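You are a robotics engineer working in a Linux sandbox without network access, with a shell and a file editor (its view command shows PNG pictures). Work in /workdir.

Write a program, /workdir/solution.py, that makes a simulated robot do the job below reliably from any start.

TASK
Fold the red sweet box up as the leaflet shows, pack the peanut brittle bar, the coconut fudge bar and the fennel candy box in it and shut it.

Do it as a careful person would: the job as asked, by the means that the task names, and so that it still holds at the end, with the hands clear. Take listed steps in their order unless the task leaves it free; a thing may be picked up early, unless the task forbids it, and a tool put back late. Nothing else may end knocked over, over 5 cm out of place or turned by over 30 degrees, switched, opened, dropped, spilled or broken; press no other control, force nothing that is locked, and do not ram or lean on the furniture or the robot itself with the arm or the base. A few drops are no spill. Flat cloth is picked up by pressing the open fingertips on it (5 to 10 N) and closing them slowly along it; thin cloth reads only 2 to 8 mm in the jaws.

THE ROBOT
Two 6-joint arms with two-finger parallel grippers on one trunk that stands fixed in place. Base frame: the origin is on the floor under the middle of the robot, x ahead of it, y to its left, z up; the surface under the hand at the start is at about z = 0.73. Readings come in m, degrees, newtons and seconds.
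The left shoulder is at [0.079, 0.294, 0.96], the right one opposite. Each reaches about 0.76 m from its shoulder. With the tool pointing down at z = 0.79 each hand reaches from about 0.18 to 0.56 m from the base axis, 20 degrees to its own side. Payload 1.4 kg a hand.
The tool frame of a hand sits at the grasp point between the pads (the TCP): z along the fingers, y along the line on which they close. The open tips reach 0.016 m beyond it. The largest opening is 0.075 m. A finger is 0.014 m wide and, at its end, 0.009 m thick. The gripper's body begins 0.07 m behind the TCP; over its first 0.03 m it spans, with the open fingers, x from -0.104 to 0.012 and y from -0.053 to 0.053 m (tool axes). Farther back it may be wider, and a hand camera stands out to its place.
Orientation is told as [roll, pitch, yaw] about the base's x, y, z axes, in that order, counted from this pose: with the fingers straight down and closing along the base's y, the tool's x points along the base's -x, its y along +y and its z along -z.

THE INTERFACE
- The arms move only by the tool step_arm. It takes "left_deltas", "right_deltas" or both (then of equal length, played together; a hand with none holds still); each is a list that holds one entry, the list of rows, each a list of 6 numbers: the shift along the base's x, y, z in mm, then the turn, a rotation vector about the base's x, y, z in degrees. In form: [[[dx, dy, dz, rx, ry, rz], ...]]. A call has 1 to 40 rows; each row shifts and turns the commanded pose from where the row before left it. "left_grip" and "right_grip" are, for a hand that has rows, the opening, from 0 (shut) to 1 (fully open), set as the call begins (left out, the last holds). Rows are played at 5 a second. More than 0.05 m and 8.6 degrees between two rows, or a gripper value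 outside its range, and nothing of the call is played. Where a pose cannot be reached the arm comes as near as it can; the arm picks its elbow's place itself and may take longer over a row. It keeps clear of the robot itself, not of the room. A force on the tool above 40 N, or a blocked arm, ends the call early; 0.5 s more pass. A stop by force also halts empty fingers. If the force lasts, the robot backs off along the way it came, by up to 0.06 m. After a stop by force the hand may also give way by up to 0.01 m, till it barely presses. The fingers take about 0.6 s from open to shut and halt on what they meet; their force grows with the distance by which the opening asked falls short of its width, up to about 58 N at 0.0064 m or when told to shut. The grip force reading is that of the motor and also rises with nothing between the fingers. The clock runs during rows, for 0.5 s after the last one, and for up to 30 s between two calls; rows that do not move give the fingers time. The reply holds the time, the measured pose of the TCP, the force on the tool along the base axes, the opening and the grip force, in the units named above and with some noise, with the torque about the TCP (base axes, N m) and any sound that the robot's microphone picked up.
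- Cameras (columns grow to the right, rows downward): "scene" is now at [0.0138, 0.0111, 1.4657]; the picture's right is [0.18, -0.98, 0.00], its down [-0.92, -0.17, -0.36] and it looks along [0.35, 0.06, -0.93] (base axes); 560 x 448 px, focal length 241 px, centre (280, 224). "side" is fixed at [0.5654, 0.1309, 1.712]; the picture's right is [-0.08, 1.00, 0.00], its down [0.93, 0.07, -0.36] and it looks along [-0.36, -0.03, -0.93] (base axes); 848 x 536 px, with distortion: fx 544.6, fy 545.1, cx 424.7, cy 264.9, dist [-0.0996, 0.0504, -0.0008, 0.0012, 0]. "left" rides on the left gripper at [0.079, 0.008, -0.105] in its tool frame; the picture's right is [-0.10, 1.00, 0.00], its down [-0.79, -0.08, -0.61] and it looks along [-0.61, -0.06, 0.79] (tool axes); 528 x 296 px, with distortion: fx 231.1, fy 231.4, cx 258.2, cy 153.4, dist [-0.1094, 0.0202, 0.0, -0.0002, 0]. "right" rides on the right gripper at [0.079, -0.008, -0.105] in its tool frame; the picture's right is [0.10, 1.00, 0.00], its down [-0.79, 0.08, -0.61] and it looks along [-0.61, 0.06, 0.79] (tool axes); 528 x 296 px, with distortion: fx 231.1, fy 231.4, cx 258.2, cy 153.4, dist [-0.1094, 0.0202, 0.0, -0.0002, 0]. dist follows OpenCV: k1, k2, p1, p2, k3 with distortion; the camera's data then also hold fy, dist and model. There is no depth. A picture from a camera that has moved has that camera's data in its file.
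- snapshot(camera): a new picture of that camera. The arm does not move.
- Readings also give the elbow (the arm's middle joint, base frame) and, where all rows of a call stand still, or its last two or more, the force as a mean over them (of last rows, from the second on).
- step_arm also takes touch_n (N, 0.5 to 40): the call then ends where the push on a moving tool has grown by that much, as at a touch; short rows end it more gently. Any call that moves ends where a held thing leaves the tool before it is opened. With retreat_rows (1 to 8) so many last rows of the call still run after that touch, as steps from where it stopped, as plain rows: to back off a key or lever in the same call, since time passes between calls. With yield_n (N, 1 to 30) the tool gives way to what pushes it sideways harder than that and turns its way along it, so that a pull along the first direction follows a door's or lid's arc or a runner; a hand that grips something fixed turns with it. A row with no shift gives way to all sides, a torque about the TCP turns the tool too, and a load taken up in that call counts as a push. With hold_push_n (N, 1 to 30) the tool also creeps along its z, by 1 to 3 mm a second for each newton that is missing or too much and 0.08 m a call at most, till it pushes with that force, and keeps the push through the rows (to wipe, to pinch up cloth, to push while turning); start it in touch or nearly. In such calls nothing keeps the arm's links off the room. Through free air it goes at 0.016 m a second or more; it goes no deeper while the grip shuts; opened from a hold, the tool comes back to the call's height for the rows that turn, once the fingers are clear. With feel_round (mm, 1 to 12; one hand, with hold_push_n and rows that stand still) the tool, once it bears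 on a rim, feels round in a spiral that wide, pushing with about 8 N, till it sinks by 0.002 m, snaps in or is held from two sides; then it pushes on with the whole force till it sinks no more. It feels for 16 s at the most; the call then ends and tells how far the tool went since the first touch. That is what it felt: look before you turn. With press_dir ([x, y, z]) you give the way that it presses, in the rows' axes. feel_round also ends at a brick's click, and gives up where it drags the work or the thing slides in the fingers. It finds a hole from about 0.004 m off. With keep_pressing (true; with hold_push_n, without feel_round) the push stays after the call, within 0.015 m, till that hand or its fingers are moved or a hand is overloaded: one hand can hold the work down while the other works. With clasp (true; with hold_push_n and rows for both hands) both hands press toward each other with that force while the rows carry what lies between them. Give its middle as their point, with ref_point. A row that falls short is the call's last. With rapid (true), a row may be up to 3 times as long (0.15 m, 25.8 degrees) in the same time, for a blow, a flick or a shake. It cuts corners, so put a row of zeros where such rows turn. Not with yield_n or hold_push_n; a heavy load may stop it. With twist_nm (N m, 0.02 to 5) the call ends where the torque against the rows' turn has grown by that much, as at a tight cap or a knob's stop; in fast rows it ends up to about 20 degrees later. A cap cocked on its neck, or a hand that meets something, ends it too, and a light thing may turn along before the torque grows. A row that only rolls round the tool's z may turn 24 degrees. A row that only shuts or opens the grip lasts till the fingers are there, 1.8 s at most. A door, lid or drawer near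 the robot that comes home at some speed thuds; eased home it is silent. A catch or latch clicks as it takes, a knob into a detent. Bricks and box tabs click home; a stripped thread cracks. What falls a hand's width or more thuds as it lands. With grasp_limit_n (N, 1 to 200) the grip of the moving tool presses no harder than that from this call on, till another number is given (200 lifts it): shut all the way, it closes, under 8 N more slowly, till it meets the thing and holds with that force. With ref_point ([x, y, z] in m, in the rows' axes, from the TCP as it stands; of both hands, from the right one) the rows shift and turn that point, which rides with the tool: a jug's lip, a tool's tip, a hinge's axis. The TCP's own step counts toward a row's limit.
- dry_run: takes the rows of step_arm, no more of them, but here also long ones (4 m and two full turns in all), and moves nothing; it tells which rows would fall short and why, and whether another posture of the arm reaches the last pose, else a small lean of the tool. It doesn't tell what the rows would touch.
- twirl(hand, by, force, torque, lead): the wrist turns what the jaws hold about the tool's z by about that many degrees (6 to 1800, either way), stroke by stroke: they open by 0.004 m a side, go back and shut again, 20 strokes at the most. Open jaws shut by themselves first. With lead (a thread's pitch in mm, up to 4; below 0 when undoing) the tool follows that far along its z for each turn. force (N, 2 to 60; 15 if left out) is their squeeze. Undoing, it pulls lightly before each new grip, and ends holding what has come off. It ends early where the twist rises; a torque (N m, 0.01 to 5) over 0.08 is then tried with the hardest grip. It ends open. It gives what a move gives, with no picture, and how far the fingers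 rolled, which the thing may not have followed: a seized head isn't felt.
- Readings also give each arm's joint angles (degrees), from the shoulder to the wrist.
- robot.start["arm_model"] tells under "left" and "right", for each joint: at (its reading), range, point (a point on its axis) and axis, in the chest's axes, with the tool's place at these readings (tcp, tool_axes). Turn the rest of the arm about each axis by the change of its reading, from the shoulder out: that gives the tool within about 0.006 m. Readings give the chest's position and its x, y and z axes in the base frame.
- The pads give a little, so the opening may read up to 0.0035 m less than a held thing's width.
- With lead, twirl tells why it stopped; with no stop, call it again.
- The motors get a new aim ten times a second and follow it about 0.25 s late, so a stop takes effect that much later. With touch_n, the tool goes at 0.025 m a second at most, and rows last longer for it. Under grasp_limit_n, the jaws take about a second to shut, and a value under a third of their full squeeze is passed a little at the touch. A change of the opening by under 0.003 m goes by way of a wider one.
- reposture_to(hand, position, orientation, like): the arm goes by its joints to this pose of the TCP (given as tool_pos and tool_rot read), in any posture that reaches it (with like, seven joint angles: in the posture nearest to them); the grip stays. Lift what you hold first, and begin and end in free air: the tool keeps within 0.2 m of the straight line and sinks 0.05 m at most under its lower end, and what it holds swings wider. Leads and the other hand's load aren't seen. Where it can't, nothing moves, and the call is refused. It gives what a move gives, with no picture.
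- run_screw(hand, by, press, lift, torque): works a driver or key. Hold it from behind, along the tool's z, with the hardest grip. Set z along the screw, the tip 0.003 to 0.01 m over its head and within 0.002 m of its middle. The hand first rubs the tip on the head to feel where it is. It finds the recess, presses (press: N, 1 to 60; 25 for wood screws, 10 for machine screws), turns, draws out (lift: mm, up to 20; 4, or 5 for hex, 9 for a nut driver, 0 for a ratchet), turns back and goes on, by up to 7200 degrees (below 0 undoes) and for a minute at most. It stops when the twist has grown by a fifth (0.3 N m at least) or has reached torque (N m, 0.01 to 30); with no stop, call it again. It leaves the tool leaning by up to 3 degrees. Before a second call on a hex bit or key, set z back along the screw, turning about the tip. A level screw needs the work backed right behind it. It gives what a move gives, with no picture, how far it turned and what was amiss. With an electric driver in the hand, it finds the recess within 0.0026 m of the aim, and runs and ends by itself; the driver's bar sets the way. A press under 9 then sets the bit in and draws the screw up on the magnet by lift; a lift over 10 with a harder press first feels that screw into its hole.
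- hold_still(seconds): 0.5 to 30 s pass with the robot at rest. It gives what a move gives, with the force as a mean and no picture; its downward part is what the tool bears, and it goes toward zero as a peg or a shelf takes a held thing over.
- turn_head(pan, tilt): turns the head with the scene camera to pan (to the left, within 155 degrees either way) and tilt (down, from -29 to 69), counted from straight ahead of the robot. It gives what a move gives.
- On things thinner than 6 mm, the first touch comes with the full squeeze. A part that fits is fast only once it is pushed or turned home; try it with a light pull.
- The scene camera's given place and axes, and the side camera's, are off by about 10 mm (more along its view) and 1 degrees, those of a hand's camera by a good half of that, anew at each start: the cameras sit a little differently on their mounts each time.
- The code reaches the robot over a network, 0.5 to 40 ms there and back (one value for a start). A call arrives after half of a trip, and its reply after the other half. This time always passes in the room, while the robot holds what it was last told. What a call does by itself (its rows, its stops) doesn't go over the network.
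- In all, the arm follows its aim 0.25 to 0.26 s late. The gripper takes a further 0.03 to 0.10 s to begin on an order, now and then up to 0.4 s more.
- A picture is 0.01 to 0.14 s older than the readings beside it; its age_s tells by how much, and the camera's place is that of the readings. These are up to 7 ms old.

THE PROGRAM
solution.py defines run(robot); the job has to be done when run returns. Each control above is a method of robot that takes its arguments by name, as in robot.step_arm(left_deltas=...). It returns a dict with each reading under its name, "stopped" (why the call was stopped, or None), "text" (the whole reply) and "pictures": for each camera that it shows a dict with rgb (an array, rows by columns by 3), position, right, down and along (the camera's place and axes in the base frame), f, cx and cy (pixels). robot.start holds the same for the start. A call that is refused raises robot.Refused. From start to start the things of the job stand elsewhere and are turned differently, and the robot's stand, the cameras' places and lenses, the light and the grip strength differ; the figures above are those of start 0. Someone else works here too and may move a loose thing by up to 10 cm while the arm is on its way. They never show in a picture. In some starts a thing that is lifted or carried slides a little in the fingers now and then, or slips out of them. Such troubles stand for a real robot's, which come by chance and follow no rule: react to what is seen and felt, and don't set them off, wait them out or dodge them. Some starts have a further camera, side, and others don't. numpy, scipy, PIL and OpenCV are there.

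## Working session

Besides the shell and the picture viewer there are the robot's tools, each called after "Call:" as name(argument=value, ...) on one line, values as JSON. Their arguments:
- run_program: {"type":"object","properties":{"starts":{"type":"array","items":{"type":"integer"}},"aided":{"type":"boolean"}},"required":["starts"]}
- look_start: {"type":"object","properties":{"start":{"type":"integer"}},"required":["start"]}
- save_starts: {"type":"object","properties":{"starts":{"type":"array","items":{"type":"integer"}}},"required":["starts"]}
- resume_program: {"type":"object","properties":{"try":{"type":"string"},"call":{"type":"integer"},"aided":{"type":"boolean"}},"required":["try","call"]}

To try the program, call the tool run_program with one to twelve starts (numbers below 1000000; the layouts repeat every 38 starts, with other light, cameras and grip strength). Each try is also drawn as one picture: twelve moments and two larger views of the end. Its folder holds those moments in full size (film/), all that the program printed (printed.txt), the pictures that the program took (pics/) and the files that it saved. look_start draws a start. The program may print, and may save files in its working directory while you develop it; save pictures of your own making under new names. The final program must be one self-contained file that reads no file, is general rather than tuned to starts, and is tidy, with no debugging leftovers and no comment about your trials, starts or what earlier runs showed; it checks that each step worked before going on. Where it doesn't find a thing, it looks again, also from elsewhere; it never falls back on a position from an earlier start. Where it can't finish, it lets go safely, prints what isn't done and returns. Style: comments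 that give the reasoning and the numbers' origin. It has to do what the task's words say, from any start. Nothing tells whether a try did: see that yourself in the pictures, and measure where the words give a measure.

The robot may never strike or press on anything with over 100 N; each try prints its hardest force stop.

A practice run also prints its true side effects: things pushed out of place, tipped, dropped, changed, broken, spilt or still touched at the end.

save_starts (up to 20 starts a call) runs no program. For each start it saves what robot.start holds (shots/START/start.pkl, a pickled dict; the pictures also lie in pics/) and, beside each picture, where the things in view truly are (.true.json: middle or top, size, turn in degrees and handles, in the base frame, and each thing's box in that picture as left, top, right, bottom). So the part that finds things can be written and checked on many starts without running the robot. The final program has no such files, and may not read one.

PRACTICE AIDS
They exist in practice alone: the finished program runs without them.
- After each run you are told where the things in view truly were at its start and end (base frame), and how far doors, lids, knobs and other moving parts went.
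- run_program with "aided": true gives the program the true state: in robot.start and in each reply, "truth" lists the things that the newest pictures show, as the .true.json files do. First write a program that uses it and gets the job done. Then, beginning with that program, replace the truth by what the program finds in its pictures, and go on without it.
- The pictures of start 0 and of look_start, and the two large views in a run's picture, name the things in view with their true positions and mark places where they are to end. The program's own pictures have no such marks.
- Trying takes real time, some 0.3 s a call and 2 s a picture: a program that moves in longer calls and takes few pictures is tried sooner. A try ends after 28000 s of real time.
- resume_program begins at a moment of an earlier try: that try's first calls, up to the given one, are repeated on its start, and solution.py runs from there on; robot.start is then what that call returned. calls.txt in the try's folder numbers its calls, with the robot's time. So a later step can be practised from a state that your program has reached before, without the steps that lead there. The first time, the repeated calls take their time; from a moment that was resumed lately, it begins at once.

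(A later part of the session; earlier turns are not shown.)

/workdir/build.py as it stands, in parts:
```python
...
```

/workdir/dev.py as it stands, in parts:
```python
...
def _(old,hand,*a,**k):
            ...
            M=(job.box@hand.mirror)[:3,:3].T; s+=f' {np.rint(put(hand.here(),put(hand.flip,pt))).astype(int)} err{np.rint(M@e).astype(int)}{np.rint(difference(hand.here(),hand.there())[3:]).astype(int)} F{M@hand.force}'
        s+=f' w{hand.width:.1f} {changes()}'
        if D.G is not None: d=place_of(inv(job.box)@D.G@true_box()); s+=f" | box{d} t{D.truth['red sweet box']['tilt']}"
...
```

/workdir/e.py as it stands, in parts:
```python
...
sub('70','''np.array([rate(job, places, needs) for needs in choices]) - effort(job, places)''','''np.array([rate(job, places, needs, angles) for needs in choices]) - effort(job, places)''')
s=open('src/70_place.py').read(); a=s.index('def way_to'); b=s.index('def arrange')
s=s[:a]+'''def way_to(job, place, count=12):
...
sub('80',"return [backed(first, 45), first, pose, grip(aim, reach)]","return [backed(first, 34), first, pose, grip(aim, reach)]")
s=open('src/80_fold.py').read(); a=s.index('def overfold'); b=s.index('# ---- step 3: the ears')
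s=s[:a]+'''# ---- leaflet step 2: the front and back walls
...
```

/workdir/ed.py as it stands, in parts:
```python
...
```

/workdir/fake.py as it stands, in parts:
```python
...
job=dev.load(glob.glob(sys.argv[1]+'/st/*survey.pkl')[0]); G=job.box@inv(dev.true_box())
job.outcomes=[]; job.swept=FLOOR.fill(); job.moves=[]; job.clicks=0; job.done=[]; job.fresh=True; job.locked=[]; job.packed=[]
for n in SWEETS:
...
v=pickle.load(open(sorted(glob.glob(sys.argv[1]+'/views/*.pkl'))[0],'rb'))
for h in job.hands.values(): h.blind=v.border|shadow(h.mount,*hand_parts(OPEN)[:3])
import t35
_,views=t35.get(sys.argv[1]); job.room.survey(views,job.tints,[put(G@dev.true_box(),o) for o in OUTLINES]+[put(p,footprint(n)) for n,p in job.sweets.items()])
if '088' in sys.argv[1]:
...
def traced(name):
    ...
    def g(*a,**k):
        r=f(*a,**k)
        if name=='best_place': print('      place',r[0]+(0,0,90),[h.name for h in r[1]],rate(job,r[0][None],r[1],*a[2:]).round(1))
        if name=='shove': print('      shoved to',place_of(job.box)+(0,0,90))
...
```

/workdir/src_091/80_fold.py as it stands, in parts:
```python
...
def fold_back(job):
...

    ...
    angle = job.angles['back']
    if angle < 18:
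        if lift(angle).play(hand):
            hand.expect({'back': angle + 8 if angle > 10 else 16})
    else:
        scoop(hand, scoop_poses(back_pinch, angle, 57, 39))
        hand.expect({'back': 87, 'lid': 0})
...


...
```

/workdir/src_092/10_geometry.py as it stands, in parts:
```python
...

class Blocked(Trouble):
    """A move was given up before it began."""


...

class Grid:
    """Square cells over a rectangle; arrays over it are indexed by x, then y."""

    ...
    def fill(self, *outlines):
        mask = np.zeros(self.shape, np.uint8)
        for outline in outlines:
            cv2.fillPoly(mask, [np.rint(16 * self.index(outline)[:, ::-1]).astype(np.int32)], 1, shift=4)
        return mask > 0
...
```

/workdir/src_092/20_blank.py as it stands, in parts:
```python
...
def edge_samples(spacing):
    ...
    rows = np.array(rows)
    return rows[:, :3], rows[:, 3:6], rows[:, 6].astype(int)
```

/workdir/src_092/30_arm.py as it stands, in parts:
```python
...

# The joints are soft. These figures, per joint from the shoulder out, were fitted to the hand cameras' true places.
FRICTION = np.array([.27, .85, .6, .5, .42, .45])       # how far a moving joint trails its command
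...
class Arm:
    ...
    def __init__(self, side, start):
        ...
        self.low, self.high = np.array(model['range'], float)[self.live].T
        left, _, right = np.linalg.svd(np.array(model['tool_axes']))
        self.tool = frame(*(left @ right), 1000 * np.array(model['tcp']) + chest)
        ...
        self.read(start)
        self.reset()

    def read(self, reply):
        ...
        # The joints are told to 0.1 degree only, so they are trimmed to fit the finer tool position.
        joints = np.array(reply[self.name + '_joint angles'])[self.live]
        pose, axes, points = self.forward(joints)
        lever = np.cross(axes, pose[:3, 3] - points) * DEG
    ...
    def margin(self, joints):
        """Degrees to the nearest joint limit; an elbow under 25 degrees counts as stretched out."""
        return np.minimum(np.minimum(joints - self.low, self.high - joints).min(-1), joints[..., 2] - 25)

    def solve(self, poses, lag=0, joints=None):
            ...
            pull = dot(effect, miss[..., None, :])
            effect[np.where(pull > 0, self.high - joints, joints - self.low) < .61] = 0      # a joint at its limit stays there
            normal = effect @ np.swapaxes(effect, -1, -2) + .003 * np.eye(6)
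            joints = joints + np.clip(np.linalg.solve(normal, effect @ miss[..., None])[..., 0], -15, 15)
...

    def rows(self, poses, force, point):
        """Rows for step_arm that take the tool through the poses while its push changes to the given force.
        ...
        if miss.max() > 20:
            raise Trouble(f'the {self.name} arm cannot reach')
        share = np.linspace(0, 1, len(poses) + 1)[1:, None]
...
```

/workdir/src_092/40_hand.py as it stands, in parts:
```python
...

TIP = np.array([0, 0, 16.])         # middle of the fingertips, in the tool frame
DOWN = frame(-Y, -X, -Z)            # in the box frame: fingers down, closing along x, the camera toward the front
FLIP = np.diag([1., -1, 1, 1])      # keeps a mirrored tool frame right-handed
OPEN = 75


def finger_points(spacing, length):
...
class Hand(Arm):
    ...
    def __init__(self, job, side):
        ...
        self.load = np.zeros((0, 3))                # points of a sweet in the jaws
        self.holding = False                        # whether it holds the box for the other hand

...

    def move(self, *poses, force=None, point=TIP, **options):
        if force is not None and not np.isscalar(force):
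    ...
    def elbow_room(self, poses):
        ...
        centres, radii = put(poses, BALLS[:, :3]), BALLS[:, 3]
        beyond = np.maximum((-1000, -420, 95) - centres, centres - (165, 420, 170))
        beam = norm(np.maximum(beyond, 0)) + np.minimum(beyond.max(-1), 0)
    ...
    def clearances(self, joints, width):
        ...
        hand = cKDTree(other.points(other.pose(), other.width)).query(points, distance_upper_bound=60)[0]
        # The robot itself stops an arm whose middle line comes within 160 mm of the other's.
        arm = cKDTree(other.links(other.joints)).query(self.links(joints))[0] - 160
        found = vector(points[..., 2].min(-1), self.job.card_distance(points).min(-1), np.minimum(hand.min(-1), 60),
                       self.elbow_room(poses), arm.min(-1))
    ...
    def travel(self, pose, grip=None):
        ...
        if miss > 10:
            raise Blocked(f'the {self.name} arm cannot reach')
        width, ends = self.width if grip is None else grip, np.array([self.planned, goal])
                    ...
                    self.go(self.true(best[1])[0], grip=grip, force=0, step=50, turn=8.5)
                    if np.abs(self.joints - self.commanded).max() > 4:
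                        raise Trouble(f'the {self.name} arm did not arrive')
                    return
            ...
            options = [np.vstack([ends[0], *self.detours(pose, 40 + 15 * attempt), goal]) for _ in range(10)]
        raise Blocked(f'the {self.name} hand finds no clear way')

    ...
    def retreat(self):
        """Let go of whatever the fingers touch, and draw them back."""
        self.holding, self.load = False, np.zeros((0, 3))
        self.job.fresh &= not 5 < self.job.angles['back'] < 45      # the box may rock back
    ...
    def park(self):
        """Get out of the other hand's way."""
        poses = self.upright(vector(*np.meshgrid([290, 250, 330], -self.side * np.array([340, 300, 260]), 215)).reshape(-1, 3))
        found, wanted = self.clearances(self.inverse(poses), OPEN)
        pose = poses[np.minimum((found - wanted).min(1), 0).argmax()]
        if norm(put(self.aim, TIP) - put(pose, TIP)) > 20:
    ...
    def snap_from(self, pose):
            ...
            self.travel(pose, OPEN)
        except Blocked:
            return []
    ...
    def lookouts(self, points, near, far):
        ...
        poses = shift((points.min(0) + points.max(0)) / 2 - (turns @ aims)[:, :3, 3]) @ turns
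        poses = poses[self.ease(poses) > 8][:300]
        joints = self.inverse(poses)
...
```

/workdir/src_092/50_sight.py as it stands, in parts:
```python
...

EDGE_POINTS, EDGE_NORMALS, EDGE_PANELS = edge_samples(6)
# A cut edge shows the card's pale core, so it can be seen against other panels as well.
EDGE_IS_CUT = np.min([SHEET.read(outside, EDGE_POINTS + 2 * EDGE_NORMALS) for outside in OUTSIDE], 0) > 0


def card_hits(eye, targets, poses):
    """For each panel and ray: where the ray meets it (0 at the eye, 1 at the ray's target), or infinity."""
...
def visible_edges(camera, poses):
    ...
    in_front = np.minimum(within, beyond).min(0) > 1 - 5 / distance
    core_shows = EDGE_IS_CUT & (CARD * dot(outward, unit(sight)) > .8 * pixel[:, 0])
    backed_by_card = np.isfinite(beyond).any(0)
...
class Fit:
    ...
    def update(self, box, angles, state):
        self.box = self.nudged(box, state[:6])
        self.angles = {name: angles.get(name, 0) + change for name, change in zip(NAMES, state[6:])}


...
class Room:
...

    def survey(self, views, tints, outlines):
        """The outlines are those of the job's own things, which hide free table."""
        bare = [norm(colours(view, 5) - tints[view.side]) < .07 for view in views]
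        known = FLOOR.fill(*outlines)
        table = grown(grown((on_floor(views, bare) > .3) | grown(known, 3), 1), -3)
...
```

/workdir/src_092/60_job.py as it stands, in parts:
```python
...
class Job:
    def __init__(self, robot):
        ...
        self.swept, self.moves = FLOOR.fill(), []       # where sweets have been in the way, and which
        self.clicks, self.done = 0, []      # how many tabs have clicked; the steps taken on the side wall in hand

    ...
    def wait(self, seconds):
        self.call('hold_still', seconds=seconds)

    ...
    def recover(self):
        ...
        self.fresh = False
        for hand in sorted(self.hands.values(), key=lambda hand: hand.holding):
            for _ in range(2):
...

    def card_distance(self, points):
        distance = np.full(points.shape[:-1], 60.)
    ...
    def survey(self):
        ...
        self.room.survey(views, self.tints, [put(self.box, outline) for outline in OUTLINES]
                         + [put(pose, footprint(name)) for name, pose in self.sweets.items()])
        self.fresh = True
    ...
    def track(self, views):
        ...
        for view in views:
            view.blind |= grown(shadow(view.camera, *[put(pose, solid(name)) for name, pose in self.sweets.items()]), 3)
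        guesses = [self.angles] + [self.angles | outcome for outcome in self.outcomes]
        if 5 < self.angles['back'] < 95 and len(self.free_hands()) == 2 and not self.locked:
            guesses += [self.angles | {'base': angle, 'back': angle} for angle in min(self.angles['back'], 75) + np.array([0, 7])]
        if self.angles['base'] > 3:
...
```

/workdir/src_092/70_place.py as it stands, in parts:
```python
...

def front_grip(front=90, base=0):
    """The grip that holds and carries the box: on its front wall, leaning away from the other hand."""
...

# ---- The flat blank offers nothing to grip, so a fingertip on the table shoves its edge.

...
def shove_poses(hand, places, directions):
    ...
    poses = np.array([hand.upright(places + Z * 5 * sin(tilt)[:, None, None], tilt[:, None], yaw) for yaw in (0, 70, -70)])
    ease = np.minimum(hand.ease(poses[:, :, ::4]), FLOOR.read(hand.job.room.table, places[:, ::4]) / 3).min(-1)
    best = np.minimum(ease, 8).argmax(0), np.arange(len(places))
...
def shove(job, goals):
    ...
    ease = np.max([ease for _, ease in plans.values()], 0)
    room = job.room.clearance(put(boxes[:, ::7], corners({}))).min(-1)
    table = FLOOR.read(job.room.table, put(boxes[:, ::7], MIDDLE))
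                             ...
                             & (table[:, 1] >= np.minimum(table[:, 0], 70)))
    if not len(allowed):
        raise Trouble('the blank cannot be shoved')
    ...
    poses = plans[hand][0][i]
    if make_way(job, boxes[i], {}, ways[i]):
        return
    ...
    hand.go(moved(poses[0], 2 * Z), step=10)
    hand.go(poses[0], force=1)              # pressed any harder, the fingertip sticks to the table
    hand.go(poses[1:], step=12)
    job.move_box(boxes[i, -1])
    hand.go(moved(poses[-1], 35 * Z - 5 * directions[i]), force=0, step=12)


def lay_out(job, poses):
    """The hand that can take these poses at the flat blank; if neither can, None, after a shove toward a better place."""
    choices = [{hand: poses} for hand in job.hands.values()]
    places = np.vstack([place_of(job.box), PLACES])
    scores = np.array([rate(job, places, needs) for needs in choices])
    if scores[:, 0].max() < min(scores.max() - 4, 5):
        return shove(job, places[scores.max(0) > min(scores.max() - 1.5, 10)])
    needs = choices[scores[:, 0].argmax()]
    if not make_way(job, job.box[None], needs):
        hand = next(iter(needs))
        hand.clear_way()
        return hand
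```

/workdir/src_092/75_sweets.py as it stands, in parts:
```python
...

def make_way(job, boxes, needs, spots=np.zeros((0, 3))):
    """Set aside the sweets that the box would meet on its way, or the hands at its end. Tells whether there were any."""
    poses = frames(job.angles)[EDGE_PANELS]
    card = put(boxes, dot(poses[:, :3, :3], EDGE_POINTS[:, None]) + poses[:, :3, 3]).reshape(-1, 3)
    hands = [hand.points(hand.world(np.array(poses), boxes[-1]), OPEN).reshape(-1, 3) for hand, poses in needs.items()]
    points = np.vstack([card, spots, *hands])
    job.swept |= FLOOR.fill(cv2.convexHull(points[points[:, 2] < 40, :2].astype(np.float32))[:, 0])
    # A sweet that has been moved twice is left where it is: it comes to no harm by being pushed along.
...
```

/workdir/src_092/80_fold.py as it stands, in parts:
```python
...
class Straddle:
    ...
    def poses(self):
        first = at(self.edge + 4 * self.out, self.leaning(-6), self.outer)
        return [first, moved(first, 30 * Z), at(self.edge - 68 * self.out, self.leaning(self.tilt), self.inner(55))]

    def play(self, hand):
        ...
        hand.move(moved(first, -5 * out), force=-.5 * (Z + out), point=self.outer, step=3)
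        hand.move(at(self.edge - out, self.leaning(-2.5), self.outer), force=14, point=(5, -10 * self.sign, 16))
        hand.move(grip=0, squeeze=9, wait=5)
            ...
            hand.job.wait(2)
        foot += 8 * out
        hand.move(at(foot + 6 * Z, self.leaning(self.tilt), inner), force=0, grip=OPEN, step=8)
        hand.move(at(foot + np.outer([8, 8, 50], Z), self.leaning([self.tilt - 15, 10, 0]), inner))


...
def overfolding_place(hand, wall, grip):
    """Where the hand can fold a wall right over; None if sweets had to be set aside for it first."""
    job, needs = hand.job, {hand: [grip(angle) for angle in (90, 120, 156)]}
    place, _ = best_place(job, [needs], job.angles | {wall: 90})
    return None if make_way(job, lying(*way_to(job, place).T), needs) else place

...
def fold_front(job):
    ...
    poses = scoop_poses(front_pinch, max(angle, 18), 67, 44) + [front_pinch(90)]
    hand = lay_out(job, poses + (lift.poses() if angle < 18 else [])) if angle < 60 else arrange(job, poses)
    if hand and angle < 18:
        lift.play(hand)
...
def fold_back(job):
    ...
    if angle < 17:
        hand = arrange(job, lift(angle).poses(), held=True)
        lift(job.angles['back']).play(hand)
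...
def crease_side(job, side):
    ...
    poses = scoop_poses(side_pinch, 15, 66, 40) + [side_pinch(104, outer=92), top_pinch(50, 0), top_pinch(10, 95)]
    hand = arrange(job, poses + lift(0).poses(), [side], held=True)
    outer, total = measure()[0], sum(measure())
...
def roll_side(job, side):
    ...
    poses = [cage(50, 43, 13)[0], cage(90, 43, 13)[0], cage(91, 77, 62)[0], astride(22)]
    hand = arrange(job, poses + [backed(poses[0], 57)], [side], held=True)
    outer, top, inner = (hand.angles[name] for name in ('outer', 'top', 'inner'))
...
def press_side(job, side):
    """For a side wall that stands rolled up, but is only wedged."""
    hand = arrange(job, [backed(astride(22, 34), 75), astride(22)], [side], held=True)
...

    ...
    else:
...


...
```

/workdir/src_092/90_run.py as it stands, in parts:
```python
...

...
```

View /workdir/v/a.png

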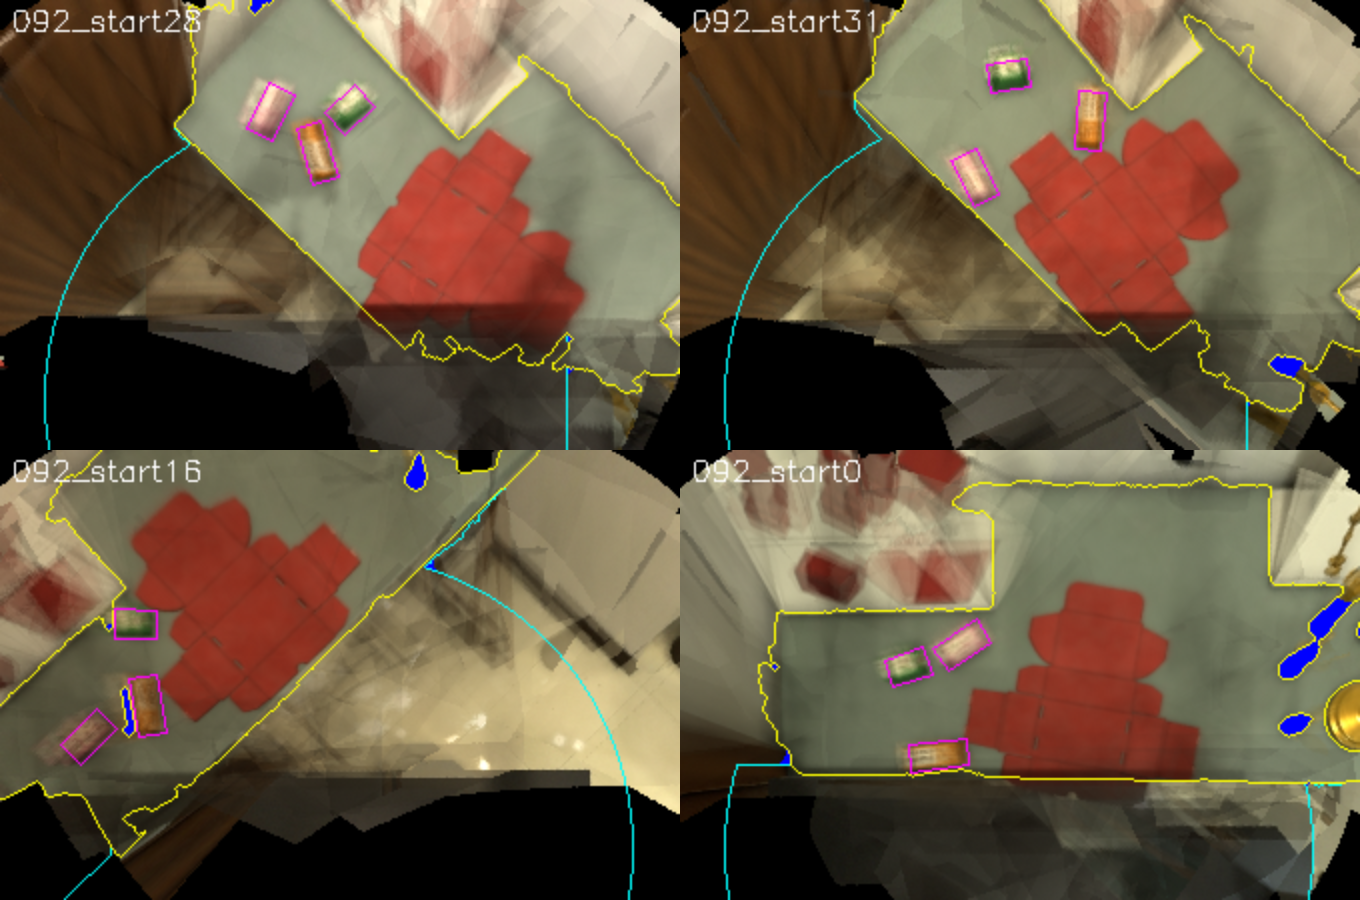

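```bash
cd /workdir; cat > p93.py <<'E'
from ed import sub
import re,glob
# --- exceptions
sub('10','''class Blocked(Trouble):
    """A move was given up before it began."""''','''class OutOfReach(Trouble):
    """An arm could not get where it was sent."""''')
# --- blank: dense outline
sub('20','''    return rows[:, :3], rows[:, 3:6], rows[:, 6].astype(int)
''','''    return rows[:, :3], rows[:, 3:6], rows[:, 6].astype(int)


EDGE_POINTS, EDGE_NORMALS, EDGE_PANELS = edge_samples(6)
EDGE_IS_CUT = np.min([SHEET.read(outside, EDGE_POINTS + 2 * EDGE_NORMALS) for outside in OUTSIDE], 0) > 0


def rim(angles):
    """Points every 24 mm along the card's cut edges, in the box frame."""
    poses, points = frames(angles)[EDGE_PANELS[EDGE_IS_CUT][::4]], EDGE_POINTS[EDGE_IS_CUT][::4]
    return dot(poses[:, :3, :3], points[:, None]) + poses[:, :3, 3]
''')
sub('50','''EDGE_POINTS, EDGE_NORMALS, EDGE_PANELS = edge_samples(6)
# A cut edge shows the card's pale core, so it can be seen against other panels as well.
EDGE_IS_CUT = np.min([SHEET.read(outside, EDGE_POINTS + 2 * EDGE_NORMALS) for outside in OUTSIDE], 0) > 0


def card_hits''','''def card_hits''')
sub('50','''    core_shows = EDGE_IS_CUT''','''    # A cut edge shows the card's pale core, so it can be seen against other panels as well.
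    core_shows = EDGE_IS_CUT''')
# --- arm
sub('30','''        left, _, right = np.linalg.svd(np.array(model['tool_axes']))''','''        self.low[2] = 17                                # the elbow is straight at 14 degrees
        left, _, right = np.linalg.svd(np.array(model['tool_axes']))''')
sub('30','''        joints = np.array(reply[self.name + '_joint angles'])[self.live]
''','''        self.listed = reply[self.name + '_joint angles']
        joints = np.array(self.listed)[self.live]
''')
sub('30','''        """Degrees to the nearest joint limit; an elbow under 25 degrees counts as stretched out."""
        return np.minimum(np.minimum(joints - self.low, self.high - joints).min(-1), joints[..., 2] - 25)''',
'''        """Degrees to the nearest joint limit. Those of a nearly straight elbow give little reach, and count half."""
        to_limits = np.minimum(joints - self.low, self.high - joints)[..., [0, 1, 3, 4, 5]].min(-1)
        return np.minimum(to_limits, np.minimum((joints[..., 2] - 25) / 2, self.high[2] - joints[..., 2]))''')
sub('30','''            effect[np.where(pull > 0, self.high - joints, joints - self.low) < .61] = 0      # a joint at its limit stays there
            normal = effect @ np.swapaxes(effect, -1, -2) + .003 * np.eye(6)''',
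'''            effect[np.where(pull > 0, self.high - joints, joints - self.low) < .61] = 0     # it stays at its limit
            damping = .003 + .04 * norm(miss)[..., None, None]      # keeps a stretched arm from overshooting
            normal = effect @ np.swapaxes(effect, -1, -2) + damping * np.eye(6)''')
sub('30','''    def rows(self, poses, force, point):''','''    def pressing(self, poses, force):
        """The poses that have to be commanded for the fingertips to press down with this force."""
        joints = self.inverse(poses)
        return self.true(joints + SOFTNESS * self.torques(joints, -force * Z, TIP))[0]

    def rows(self, poses, force, point):''')
sub('30',"raise Trouble(f'the {self.name} arm cannot reach')","raise OutOfReach(f'the {self.name} arm cannot reach')")
sub('40','''TIP = np.array([0, 0, 16.])         # middle of the fingertips, in the tool frame
''','')
sub('30','''# The joints are soft.''','''TIP = np.array([0, 0, 16.])         # middle of the fingertips, in the tool frame

# The joints are soft.''')
# --- hand
sub('40','''        self.holding = False                        # whether it holds the box for the other hand''',
'''        self.holding = None                         # the grip with which it holds the box''')
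sub('40','''                self.reset()
                raise Trouble(f'the {self.name} hand fell short')''','''                self.settle()
                raise OutOfReach(f'the {self.name} hand fell short')''')
sub('40','''    def move(self, *poses, force=None''','''    def settle(self):
        """Command the present pose outright. After rows that fell short, the robot's command is not what they add up to."""
        pose, listed = self.reported, list(self.listed)
        self.reset()
        self.job.call('reposture_to', hand=self.name, position=((pose[:3, 3] + TABLE * Z) / 1000).tolist(), like=listed,
                      orientation=Rotation.from_matrix((pose @ ry(180))[:3, :3]).as_euler('xyz', True).tolist())

    def lag(self):
        """How far the tool is from its aim; a degree counts as 3 mm."""
        return norm(difference(self.aim, self.pose()) * (1, 1, 1, 3, 3, 3))

    def move(self, *poses, force=None''')
sub('40',"raise Blocked(f'the {self.name} arm cannot reach')","raise OutOfReach(f'the {self.name} arm cannot reach')")
sub('40','''                    if np.abs(self.joints - self.commanded).max() > 4:
                        raise Trouble(f'the {self.name} arm did not arrive')''','''                    if self.lag() > 18:
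                        self.settle()
                        raise OutOfReach(f'the {self.name} arm did not arrive')''')
sub('40',"raise Blocked(f'the {self.name} hand finds no clear way')","raise OutOfReach(f'the {self.name} hand finds no clear way')")
sub('40',"except Blocked:","except OutOfReach:")
sub('40',"self.holding, self.load = False, np.zeros((0, 3))","self.holding, self.load = None, np.zeros((0, 3))")
sub('40','''        poses = self.upright(vector(*np.meshgrid([290, 250, 330], -self.side * np.array([340, 300, 260]), 215)).reshape(-1, 3))
        found, wanted = self.clearances(self.inverse(poses), OPEN)
        pose = poses[np.minimum((found - wanted).min(1), 0).argmax()]''','''        poses = np.array([self.upright(vector(x, -self.side * y, z), tilt)
                          for z, tilt in ((280, 22), (215, 0)) for y in (350, 305, 260) for x in (290, 250, 330)])
        found, wanted = self.clearances(self.inverse(poses), OPEN)
        pose = poses[np.minimum((found - wanted).min(1), np.minimum(self.ease(poses) - 5, 0)).argmax()]''')
sub('40',"        poses = poses[self.ease(poses) > 8][:300]","        poses = poses[(self.ease(poses) > 8) & ((poses @ self.mount)[:, 0, 3] > 200)][:300]     # not from over the beam")
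sub('40','''        beyond = np.maximum((-1000, -420, 95) - centres, centres - (165, 420, 170))''','''        beyond = np.maximum(BEAM[0] - centres, centres - BEAM[1])''')
sub('40','''OPEN = 75
''','''OPEN = 75
BEAM = np.array([(-200, -420, 95), (165, 420, 170)])        # the plate that the arms stand on; it can overhang the table
''')
# --- sight
sub('50','''        self.angles = {name: angles.get(name, 0) + change for name, change in zip(NAMES, state[6:])}''',
'''        self.angles = {name: angles.get(name, 0) + change for name, change in zip(NAMES, state[6:])}
        self.angles['lid'] = min(self.angles['lid'], 93)        # then it lies on the side walls''')
sub('50','''    def survey(self, views, tints, outlines):
        """The outlines are those of the job's own things, which hide free table."""
        bare = [norm(colours(view, 5) - tints[view.side]) < .07 for view in views]
        known = FLOOR.fill(*outlines)''','''    def survey(self, views, tints, own):
        """The job's own things, given as convex sets of points, hide free table."""
        bare = [(norm(colours(view, 5) - tints[view.side]) < .07) | grown(shadow(view.camera, *own), 3) for view in views]
        known = FLOOR.fill(*own)''')
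sub('60',"+ [put(pose, footprint(name)) for name, pose in self.sweets.items()])","+ [put(pose, solid(name)) for name, pose in self.sweets.items()])")
sub('10','''        for outline in outlines:
            cv2.fillPoly(mask, [np.rint(16 * self.index(outline)[:, ::-1]).astype(np.int32)], 1, shift=4)''','''        for points in shapes:
            cv2.fillConvexPoly(mask, cv2.convexHull(np.rint(16 * self.index(points)[:, ::-1]).astype(np.int32)), 1, shift=4)''') if 0 else None
sub('50',"known = FLOOR.fill(*own)","known = FLOOR.fill(*map(hull_of, own))")
sub('10','''class Grid:''','''def hull_of(points):
    """The outline of some points, seen from above."""
    return cv2.convexHull(points[:, :2].astype(np.float32))[:, 0]


class Grid:''')
# --- job
sub('60','''        self.clicks, self.done = 0, []''','''        self.awkward = []                   # places of the box at which an arm has failed to reach in this stage
        self.clicks, self.done = 0, []''')
s=open('src/60_job.py').read(); a=s.index('        for hand in sorted(self.hands.values(), key=lambda hand: hand.holding):'); b=s.index('    def card_distance')
s=s[:a]+'''        for hand in sorted(self.hands.values(), key=lambda hand: bool(hand.holding)):
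            for _ in range(2):
                try:
                    if hand.holding or hand.force.any() or (hand.clearances(hand.joints[None], hand.width)[0] < 20).any():
                        hand.retreat()
                    hand.settle()
                    break
                except Trouble as trouble:
                    print('while backing off:', trouble)

'''+s[b:]; open('src/60_job.py','w').write(s)
sub('60','''for name, pose in self.sweets.items()]), 3)
''','''for name, pose in self.sweets.items()]), 3)
            if put(self.box, rim(self.angles))[:, 0].min() < BEAM[1, 0] + 40:       # card under the beam is hidden or dark
                view.blind |= shadow(view.camera, block(BEAM[0] * (1, 1, 0), BEAM[1], 40)) & ~view.card
''')
# --- run
sub('90','''    for attempt in range(tries + 1):''','''    job.awkward = []
    for attempt in range(tries + 1):''')
sub('90','''            job.recover()
    return False''','''            if isinstance(trouble, OutOfReach) and job.tints:
                job.awkward.append(place_of(job.box))
            job.recover()
    return False''')
# --- place
s=open('src/70_place.py').read(); a=s.index('def front_grip'); b=s.index('# ---- The flat blank offers')
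s=s[:a]+'''# The box is held and carried by its front wall. A grip is a place along that wall and the hand's lean.
ASIDE = 50, 45                                  # this one leaves room for the other hand
GRIPS = ASIDE, (30, 20), (0, 0), (-30, -20)


def front_grip(grip, front=90, base=0):
    """Where the box is rocked back, the jaws come down upright all the same."""
    x, lean = grip
    return pinch('front', {'base': base, 'front': front}, (x, -103), rx(90 + base) @ tilted(lean, 0, 90))


def over(pose):
    return moved(backed(pose, 45), 10 * Z)


def holding_poses(grip, angles):
    """Left alone, the box rocks back until a half raised lid lies on the table."""
    first = front_grip(grip, angles['front'], angles['back'] if 5 < angles['back'] < 45 else angles['base'])
    return np.array([front_grip(grip), first, over(first)])


def holding_ease(hand, grip, angles, boxes):
    return np.min([hand.ease(hand.world(pose, boxes)) for pose in holding_poses(grip, angles)], 0)


class Needs:
    """The poses that a hand has to take at the box, those in which it presses hard, and whether the other holds the box."""

    def __init__(self, hand, poses, pressing=(), held=False):
        self.hand, self.held = hand, held
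        self.poses = [(hand, pose, 0) for pose in poses] + [(hand, pose, 20) for pose in pressing]
        if held:
            self.poses += [(hand.other, pose, 0) for pose in holding_poses(ASIDE, hand.job.angles)]


PLACES = vector(*np.mgrid[270:560:15, -280:281:20, -204:25:6]).reshape(-1, 3)
AMPLE = 12                  # degrees of ease beyond which one place for the box is as good as another


def rate(job, places, needs, angles=None):
    """How well each place of the box (x, y, yaw) suits the needs, as the least ease that it leaves."""
    angles, boxes = angles or job.angles, lying(*places.T)
    ease = np.minimum(FLOOR.read(job.room.table, put(boxes, OUTLINES[0])).min(-1) / 2, AMPLE)

    def limit(measure):
        """Hopeless places are not looked at any further."""
        left = np.flatnonzero(ease > -8)
        if len(left):
            ease[left] = np.minimum(ease[left], measure(left))

    def commanded(hand, pose, force, left):
        world = hand.world(pose, boxes[left])
        return hand.pressing(world, force) if force else world

    def arm_gap(left):
        links = {RIGHT: [], LEFT: []}
        for hand, pose, force in needs.poses:
            links[hand.side].append(hand.links(hand.inverse(commanded(hand, pose, force, left)))[:, ::2])
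        return np.min([norm(a[:, :, None] - b[:, None]).min((1, 2)) for a in links[RIGHT] for b in links[LEFT]], 0)

    for hand, pose, force in needs.poses:
        limit(lambda left: hand.ease(commanded(hand, pose, force, left)))
        if put(pose, TIP)[2] < 5:                           # these fingertips have to stand on the table
            limit(lambda left: FLOOR.read(job.room.table, put(hand.world(pose, boxes[left]), TIP)) / 3)
    limit(lambda left: job.room.clearance(put(boxes[left], rim(angles))).min(-1) / 3)
    limit(lambda left: job.room.clearance(put(lying(*way_to(job, places[left], 4)[:3].T), rim(angles))).min((1, 2)))
    if needs.held:
        limit(lambda left: (arm_gap(left) - ARM_GAP) / 2)
    elif angles['front'] > 60:                              # some hand has to be able to fetch the box from there
        limit(lambda left: np.max([holding_ease(hand, grip, angles, boxes[left])
                                   for hand in job.hands.values() for grip in GRIPS], 0))
    for place in job.awkward:
        ease -= 8 * (effort(place, places) < .5)
    return ease


def effort(start, places):
    return norm(places[..., :2] - start[:2]) / 100 + np.abs(wrap(places[..., 2] - start[2])) / 30


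def best_place(job, choices, angles=None):
    """Among places and choices of needs, the pair that suits best. The box is not moved for a small gain."""
    places = np.vstack([place_of(job.box), PLACES])
    eases = np.array([rate(job, places, needs, angles) for needs in choices])
    scores = eases + 4 * np.minimum(eases - 5, 0) - effort(places[0], places)
    scores[:, 0] += AMPLE * (eases[:, 0] > 6)
    for name, pose in job.sweets.items():                   # nor does it go for little where a sweet has to make way
        if name not in job.packed:
            points = put(inv(lying(*places.T)) @ pose, solid(name)[4:])
            scores -= 2 * (1 + job.moves.count(name)) * (card_distance(points, angles or job.angles).min(-1) < 25)
    choice, i = np.unravel_index(scores.argmax(), scores.shape)
    return places[i], choices[choice]


def way_to(job, place, count=12):
    change = place - place_of(job.box)
    change[..., 2] = wrap(change[..., 2])
    return place_of(job.box) + np.multiply.outer(ramp(0, 1, count), change)


def carry(hand, place, force):
    """Slide the box over the table by the panel in the jaws."""
    job, grip = hand.job, inv(hand.job.box) @ hand.aim
    hand.clear_way()
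    way = way_to(job, place, 2 + int(4 * effort(place_of(job.box), place)))
    job.fresh = False
    try:
        hand.go(lying(*way.T) @ grip, force=force, step=18, turn=5)
    finally:
        job.move_box(lying(*place_of(hand.pose() @ inv(grip))))
    hand.go(job.box @ grip)             # friction leaves the soft arm a little short; it must not go on pulling


def hold(hand, grip):
    job = hand.job
    if hand.holding == grip:
        return
    job.let_go()
    job.look()
    hand.clear_way()
    start = job.angles['front'], job.angles['base']
    pose = front_grip(grip, *start)
    hand.approach(over(pose), 34)
    job.fresh, hand.holding = False, grip
    hand.move(backed(pose, 30), pose, step=12)
    shut_jaws(hand)
    bend(hand, partial(front_grip, grip), start, (90, 0), 2)
    job.angles |= {'front': 90, 'base': 0}


def bring(job, place, keeper):
    """Carry the box to a place, changing hands where one cannot go on. The keeper is to hold it there, if any is."""
    for _ in range(4):
        if effort(place_of(job.box), place) < .2:
            return
        way = np.vstack([place_of(job.box), way_to(job, place)])
        eases = {(hand, grip): hand.ease(hand.world(front_grip(grip), lying(*way.T)))
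                 for hand in job.hands.values() for grip in GRIPS}
        for (hand, grip), ease in eases.items():
            if hand.holding != grip:
                ease[0] = holding_ease(hand, grip, job.angles, job.box)
        least = np.clip(np.max([*eases.values()], 0).min() - .5, -3, 3)
        counts = {option: np.cumprod(ease > least).sum() for option, ease in eases.items()}
        hand, grip = max(counts, key=lambda option: (counts[option], option[0].holding == option[1],
                                                     option == (keeper, ASIDE), min(eases[option].min(), 8)))
        if counts[hand, grip] < 2:
            raise OutOfReach('neither hand can carry the box')
        hold(hand, grip)
        carry(hand, way[counts[hand, grip] - 1], 2)


def arrange(job, poses, sides=(RIGHT, LEFT), pressing=(), held=False):
    """Put the box where one hand can take these poses, with the other holding it if need be. Returns that hand."""
    place, needs = best_place(job, [Needs(job.hands[side], poses, pressing, held) for side in sides])
    hand = needs.hand
    make_way(job, lying(*way_to(job, place).T), needs.poses)
    bring(job, place, hand.other if held else None)
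    if held:
        hold(hand.other, ASIDE)
        hand.other.move(force=8)
    else:
        job.let_go()
    job.look()
    hand.clear_way()
    return hand


'''+s[b:]
a=s.index("    room = job.room.clearance(put(boxes[:, ::7]"); b=s.index("    if not len(allowed):")
s=s[:a]+'''    room = job.room.clearance(put(boxes, rim({}))).min(-1)
    table = FLOOR.read(job.room.table, put(boxes, MIDDLE))
    allowed = np.flatnonzero((ease > 4) & (room.min(1) >= np.minimum(room[:, 0] - 4, 15))
                             & (table[:, -1] >= np.minimum(table[:, 0], 70)))
'''+s[b:]
a=s.index("    hand.go(poses[0], force=1) ")
s=s[:a]+'''    hand.go(poses[0], force=1)
    rise = 0
    for part in np.array_split(np.arange(1, 9), 3):
        hand.go(moved(poses[part], rise * Z), step=12)
        while hand.lag() > 12 and rise < 6:                 # the fingertip sticks to the table
            rise += 1.5
            hand.go(moved(poses[part[-1]], rise * Z))
        job.move_box(boxes[i, part[-1] - 1])
        if hand.lag() > 25:                                 # the blank has met something
            break
    hand.go(moved(hand.pose(), 35 * Z - 5 * directions[i]), force=0, step=12)


def lay_out(job, poses, pressing):
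    """The hand that can take these poses at the flat blank; if neither can, None, after a shove toward a better place."""
    choices = [Needs(hand, poses, pressing) for hand in job.hands.values()]
    places = np.vstack([place_of(job.box), PLACES])
    scores = np.array([rate(job, places, needs) for needs in choices])
    if scores[:, 0].max() < min(scores.max() - 4, 5):
        return shove(job, places[scores.max(0) > min(scores.max() - 1.5, 10)])
    needs = choices[scores[:, 0].argmax()]
    if not make_way(job, job.box[None], needs.poses):
        needs.hand.clear_way()
        return needs.hand
'''
s=s.replace("make_way(job, boxes[i], {}, ways[i])","make_way(job, boxes[i], [], ways[i])").replace("hand.ease(poses[:, :, ::4])","hand.ease(poses[:, :, ::2])")
open('src/70_place.py','w').write(s)
sub('40','''        # The robot itself stops an arm whose middle line comes within 160 mm of the other's.
''','')
sub('40',"[0] - 160\n","[0] - ARM_GAP\n")
sub('40','''OPEN = 75
''','''OPEN = 75
ARM_GAP = 160                       # the robot stops an arm whose middle line comes this near to the other's
''')
sub('75','''def make_way(job, boxes, needs, spots=np.zeros((0, 3))):''','''def make_way(job, boxes, poses, spots=np.zeros((0, 3))):''')
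sub('75','''    poses = frames(job.angles)[EDGE_PANELS]
    card = put(boxes, dot(poses[:, :3, :3], EDGE_POINTS[:, None]) + poses[:, :3, 3]).reshape(-1, 3)
    hands = [hand.points(hand.world(np.array(poses), boxes[-1]), OPEN).reshape(-1, 3) for hand, poses in needs.items()]
    points = np.vstack([card, spots, *hands])
    job.swept |= FLOOR.fill(cv2.convexHull(points[points[:, 2] < 40, :2].astype(np.float32))[:, 0])''',
'''    card = put(boxes, np.vstack([rim(job.angles), block(*OUTLINES[0][::2], 24)])).reshape(-1, 3)
    points = np.vstack([card, spots, *[hand.points(hand.world(pose, boxes[-1]), OPEN) for hand, pose, _ in poses]])
    job.swept |= FLOOR.fill(hull_of(points[points[:, 2] < 40]))''')
sub('75',"block(*OUTLINES[0][::2], 24)","block((-93, -59, 0), (93, 59, 1), 24)")
# --- fold
sub('80','''        return [first, moved(first, 30 * Z), at(self.edge - 68 * self.out, self.leaning(self.tilt), self.inner(55))]
''','''        return [first, moved(first, 30 * Z), self.pressing()[1]]

    def pressing(self):
        return [at(self.edge - self.out, self.leaning(-2.5), self.outer),
                at(self.edge - 68 * self.out, self.leaning(self.tilt), self.inner(55))]
''')
sub('80',"hand.move(at(self.edge - out, self.leaning(-2.5), self.outer), force=14","hand.move(self.pressing()[0], force=14")
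sub('80','''        foot += 8 * out
''','''        foot += 8 * out
        if hand.width < 25:                                 # the jaws have slipped shut; opened under load they would jam
            hand.move(force=0)
''')
sub('80','''    job, needs = hand.job, {hand: [grip(angle) for angle in (90, 120, 156)]}''','''    job, needs = hand.job, Needs(hand, [grip(angle) for angle in (90, 120, 156)])''')
sub('80',"make_way(job, lying(*way_to(job, place).T), needs) else place","make_way(job, lying(*way_to(job, place).T), needs.poses) else place")
sub('80','''    hand = lay_out(job, poses + (lift.poses() if angle < 18 else [])) if angle < 60 else arrange(job, poses)
''','''    if angle < 18:
        hand = lay_out(job, poses + lift.poses(), lift.pressing())
    else:
        hand = lay_out(job, poses, []) if angle < 60 else arrange(job, poses)
''')
sub('80',"hand = arrange(job, lift(angle).poses(), held=True)","hand = arrange(job, lift(angle).poses(), pressing=lift(angle).pressing(), held=True)")
sub('80',"hand = arrange(job, poses + lift(0).poses(), [side], held=True)","hand = arrange(job, poses + lift(0).poses(), [side], lift(0).pressing(), held=True)")
sub('80',"hand = arrange(job, poses + [backed(poses[0], 57)], [side], held=True)","hand = arrange(job, poses + [backed(poses[0], 57)], [side], [astride(22)], held=True)")
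sub('80',"[backed(astride(22, 34), 75), astride(22)], [side], held=True)","[backed(astride(22, 34), 75), astride(22)], [side], [astride(22)], held=True)")
s=open('src/80_fold.py').read(); a=s.index('def fold_side'); b=s.index('def side_locked')
s=s[:a]+'''def fold_side(job, side):
    angles = job.hands[side].angles
    for wall in ('back', 'front'):
        if angles[wall + ' ear'] < 65 and angles['outer'] < 15:     # it has been knocked out again
            return fold_ear(job, side, wall)
    pulls = 0 if job.done[-1:] != [straighten_back] else 1 if job.done[-2:] != [straighten_back] * 2 else 2
    if rolled_up(job, side):
        step = press_side
    elif angles['outer'] < 30 or angles['top'] + angles['inner'] < 35:
        step = crease_side
    elif angles['back'] < (84.5, 81, 0)[pulls]:
        step = straighten_back
    else:
        step = roll_side
    step(job, side)
    job.done.append(step)


'''+s[b:]; open('src/80_fold.py','w').write(s)
# --- dev
sub('dev.py',"[h.name for h in r[1]],rate","r[1].hand.name,rate")
sub('fake.py',"[h.name for h in r[1]],rate","r[1].hand.name,rate")
sub('fake.py',"job.moves=[];","job.moves=[]; job.awkward=[];")
sub('fake.py',"for h in job.hands.values(): h.blind=","for h in job.hands.values(): h.low[2]=17; h.holding=None; h.listed=[0]*7; h.blind=")
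sub('fake.py',"put(p,footprint(n)) for n,p","put(p,solid(n)) for n,p")
sub('t42.py',"put(p,footprint(n)) for n,p","put(p,solid(n)) for n,p")
sub('dev.py',"s+=f' w{hand.width:.1f} {changes()}'","s+=f' w{hand.width:.1f} {changes()}'+(f' R{norm(np.array(r[hand.name+\"_force\"])):.0f}' if norm(hand.force)>10 else '')")
E
python3 p93.py && python3 build.py && OMP_NUM_THREADS=1 python3 t42.py 092_start28 092_start31 092_start16 092_start0 && (OMP_NUM_THREADS=1 timeout 500 python3 fake.py runs/092_start28 > f28.txt 2>&1 & OMP_NUM_THREADS=1 timeout 500 python3 fake.py runs/092_start16 > f16.txt 2>&1; wait; cat f28.txt f16.txt)
```

```text
Traceback (most recent call last):
  File "/workdir/fake.py", line 67, in <module>
    t=time.process_time(); ok=persist(job,*rest); print(what,ok,'sim',round(S.t),'pics',S.pics,'cpu',round(time.process_time()-t,1))
                              ~~~~~~~^^^^^^^^^^^
  File "/workdir/built.py", line 2388, in persist
    step()
    ~~~~^^
  File "/workdir/built.py", line 2008, in fold_front
    hand = lay_out(job, poses + lift.poses(), lift.pressing())
  File "/workdir/built.py", line 1715, in lay_out
    return shove(job, places[scores.max(0) > min(scores.max() - 1.5, 10)])
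  File "/workdir/fake.py", line 53, in g
    r=f(*a,**k)
  File "/workdir/built.py", line 1671, in shove
    plans = {hand: shove_poses(hand, ways, directions) for hand in job.hands.values()}
                   ~~~~~~~~~~~^^^^^^^^^^^^^^^^^^^^^^^^
  File "/workdir/built.py", line 1655, in shove_poses
    ease = np.minimum(hand.ease(poses[:, :, ::2]), FLOOR.read(hand.job.room.table, places[:, ::4]) / 3).min(-1)
           ~~~~~~~~~~^^^^^^^^^^^^^^^^^^^^^^^^^^^^^^^^^^^^^^^^^^^^^^^^^^^^^^^^^^^^^^^^^^^^^^^^^^^^^^^^^^
ValueError: operands could not be broadcast together with shapes (3,645,5) (645,3) 
      moved peanut brittle bar [340. 520. 120.]
      moved fennel candy box [ 280.  400. -150.]
      place [495. 100.  72.] left [12.]
raise the front wall True sim 127 pics 9 cpu 9.4
      place [480. 100.  30.] left [12.]
      place [345. 180.  42.] left [8.5]
      moved fennel candy box [440. 440. 120.]
      place [390. 200.  12.] left [12.]
raise the back wall True sim 314 pics 20 cpu 13.2
      place [375. 200.   6.] right [8.5]
fold in the back ears True sim 359 pics 23 cpu 3.9
      place [374.9  199.95   6.  ] right [7.2]
fold in the front ears True sim 395 pics 25 cpu 3.8
      place [420. 160.  24.] left [12.]
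fold in the back ears True sim 457 pics 29 cpu 4.5
      place [419.89 159.97  23.99] left [9.5]
fold in the front ears True sim 480 pics 31 cpu 3.0
      place [450. 140.  18.] left [12.]
      place [449.89 140.04  18.01] left [12.]
      place [450. 140.  30.] left [12.]
      place [465. 140.  24.] left [12.]
lock the side walls True sim 655 pics 42 cpu 15.1
      place [405. 180.  24.] right [11.3]
      place [404.89 179.97  24.01] right [11.4]
      place [404.89 179.97  24.01] right [8.5]
lock the side walls True sim 796 pics 50 cpu 10.5
      place [404.89 179.97  24.01] left [12.]
      moved peanut brittle bar [401.24 178.34 -65.99]
pack the peanut brittle bar True sim 843 pics 54 cpu 4.8
      place [404.89 179.97  24.01] left [12.]
      moved coconut fudge bar [401.24 178.34 114.01]
pack the coconut fudge bar True sim 872 pics 58 cpu 4.8
      place [404.89 179.97  24.01] left [12.]
      moved fennel candy box [401.24 178.34 -65.99]
pack the fennel candy box True sim 908 pics 62 cpu 4.8
      place [390. 200.   6.] right [10.8]
fold in the lid's wings True sim 946 pics 65 cpu 2.4
      place [390. 200.  36.] left [12.]
fold in the lid's wings True sim 1001 pics 69 cpu 3.0
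      place [389.89 199.97  35.99] left [6.2]
fold the tuck flap True sim 1033 pics 71 cpu 2.2
      place [389.89 199.97  35.99] left [12.]
shut the lid True sim 1064 pics 73 cpu 2.2
```

```bash
cd /workdir; python3 - <<'E'
from ed import sub
sub('70',"places[:, ::4]) / 3","places[:, ::2]) / 3")
E
python3 build.py; cat > ff.sh <<'E'
#!/bin/bash
# ff.sh run starts... : fake runs, two at a time
r=$1; shift
printf "%s\n" "$@" | xargs -P2 -I{} sh -c "OMP_NUM_THREADS=1 timeout 400 python3 fake.py runs/${r}_start{} > f{}.txt 2>&1"
for s in "$@"; do echo "== $s"; cat f$s.txt | sed -E 's/ +/ /g; s/\.[0-9]+//g; s/\. / /g; s/\.\]/]/g; s/ True sim.*//' | tr '\n' ';' | sed -E 's/fold in the //g; s/ place //g; s/ brittle bar| fudge bar| candy box//g'; echo; done
E
chmod +x ff.sh; ./ff.sh 092 28 31 0 3
```

```text
== 28
 shoved to [ 293 -289 247]; shoved to [ 306 -258 252]; shoved to [ 304 -275 254 ]; shoved to [ 307 -287 250]; shoved to [ 317 -270 251]; shoved to [ 314 -286 253]; shoved to [ 321 -270 251]; shoved to [ 319 -286 253]; shoved to [ 323 -275 250]; shoved to [ 320 -290 253]; shoved to [ 324 -277 250]; shoved to [ 322 -293 252]; shoved to [ 329 -277 250]; shoved to [ 287 -273 254];[ 287 -273 254] right [8];raise the front wall;[345 -20 -42] right [-4]; moved peanut [480 180 60]; moved coconut [520 100 60]; moved fennel [280 -20 60];[ 285 -100 -24] right [9];trouble: there is no room for the peanut; at ['fold_back:2030', 'arrange:1617', 'make_way:1834', 'set_aside:1817'];[ 285 -100 -24] right [9];trouble: there is no room for the coconut; at ['fold_back:2030', 'arrange:1617', 'make_way:1834', 'set_aside:1817'];
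== 31
 moved peanut [ 320 -560 150]; shoved to [ 319 -164 -51]; shoved to [ 375 -201 -69];[ 375 -201 -69] right [7];raise the front wall;[ 360 -280 -30] right [-1]; moved peanut [ 200 -560 150];[ 315 -120 -30] right [12]; moved coconut [520 160 60];[ 360 -140 0] right [12];raise the back wall;[ 359 -139 0 ] right [12];back ears;[ 359 -139 0 ] right [11];front ears;[ 359 -139 0 ] left [12];back ears;[ 359 -139 0 ] left [10];front ears;[ 375 -140 -6] left [12];[ 374 -139 -5] left [12];[ 375 -140 0] left [12];[ 374 -139 0 ] left [9];lock the side walls;[ 405 -140 0] right [12];[ 404 -139 0] right [12];[ 404 -139 0] right [12];lock the side walls;[ 404 -139 0] right [12]; moved peanut [ 400 -139 -89];pack the peanut;[375 -60 -30] left [12]; moved coconut [ 371 -58 -119];pack the coconut;[374 -60 -29] left [9]; moved fennel [ 520 180 -150];[374 -60 -29] left [9]; moved fennel [371 -58 60];pack the fennel;[374 -60 -29] right [12];lid's wings;[390 -80 -6] left [12];lid's wings;[389 -80 -6] right [9];fold the tuck flap;[389 -80 -6] right [12];shut the lid;
== 0
 moved peanut [280 400 90]; shoved to [ 227 -125 -9]; shoved to [ 229 -143 -29]; shoved to [ 294 -152 -56]; shoved to [ 317 -150 -42]; shoved to [ 405 -199 -66];[ 405 -199 -66] right [12];raise the front wall;[ 405 -200 -30] right [12];[ 300 -120 -24] right [12]; moved coconut [420 400 90];[ 315 -140 6] right [12];raise the back wall;[ 314 -139 6 ] right [10];back ears;[ 360 -140 6] right [12];front ears;[ 315 -180 0] left [3];back ears;[ 375 -160 0] left [12];front ears;[ 345 -120 -12] left [11]; moved fennel [260 240 90];[ 344 -119 -11] left [10];[ 330 -120 -6] left [12];[ 375 -120 -6] left [12];lock the side walls;[ 435 -100 -6] right [12];[434 -99 -5] right [12];[434 -99 -5] right [10];lock the side walls;[375 -40 -6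] left [12]; moved peanut [370 -39 -96];pack the peanut;[374 -40 -6] left [12]; moved coconut [370 -39 83];pack the coconut;[374 -40 -6] left [10]; moved fennel [370 -39 -96];pack the fennel;[374 -40 -6] right [12];lid's wings;[375 -40 6] left [12];lid's wings;[374 -39 5] left [9];fold the tuck flap;[374 -39 5] right [12];shut the lid;
== 3
 shoved to [ 402 -192 -22]; shoved to [ 431 -188 -36];[ 375 -140 -48] right [12];raise the front wall;[ 390 -140 -30] right [12];[285 -80 -18] right [12];[ 330 -120 6] right [12];raise the back wall;[ 329 -119 6 ] right [11];back ears;[ 360 -120 6] right [12];front ears;[ 359 -119 6 ] left [9];back ears;[ 375 -120 0] left [12];front ears;[ 374 -119 0] left [7]; moved fennel [360 480 180];[ 374 -119 0] left [7];[ 374 -119 0] left [12];[ 374 -119 0] left [8];lock the side walls;[405 -40 0] right [12];[404 -39 0] right [12];[404 -39 0] right [11];lock the side walls;[390 -20 0] left [12]; moved peanut [385 -20 -90];pack the peanut;[389 -20 -0] left [12]; moved coconut [385 -20 -90];pack the coconut;[389 -20 -0] left [10]; moved fennel [385 -20 89];pack the fennel;[389 -20 -0] right [12];lid's wings;[389 -20 -0] left [12];lid's wings;[375 -20 -6] right [12];fold the tuck flap;[374 -20 -5] right [12];shut the lid;
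```

```bash
cd /workdir; cat > solution.py <<'E'
import sys; sys.path.insert(0,'/workdir')
from dev import *
def f(robot):
    job=Job(robot); h=job.hands[RIGHT]; job.hands[LEFT].park()
    def show(t): print(t,put(h.pose(),TIP),'lag',round(h.lag(),1),np.round(job.call('hold_still',seconds=.5)['right_force']))
    p=h.upright(vector(300,-330,60)); h.travel(p,0); show('arrived')
    h.settle(); show('settled'); h.go(p); show('again')
    h.go(moved(p,-60*Z),step=10); h.go(force=18); show('pressed')
    try: h.settle()
    except Trouble as e: print(e)
    show('settled'); h.retreat(); show('retreated')
    h.travel(p,0)
    try: h.go(moved(p,vector(-150,0,0)),step=10)
    except Trouble as e: print(e)
    show('short'); h.go(p); show('back')
run=main(f)
E
```

```text
(no output)
```

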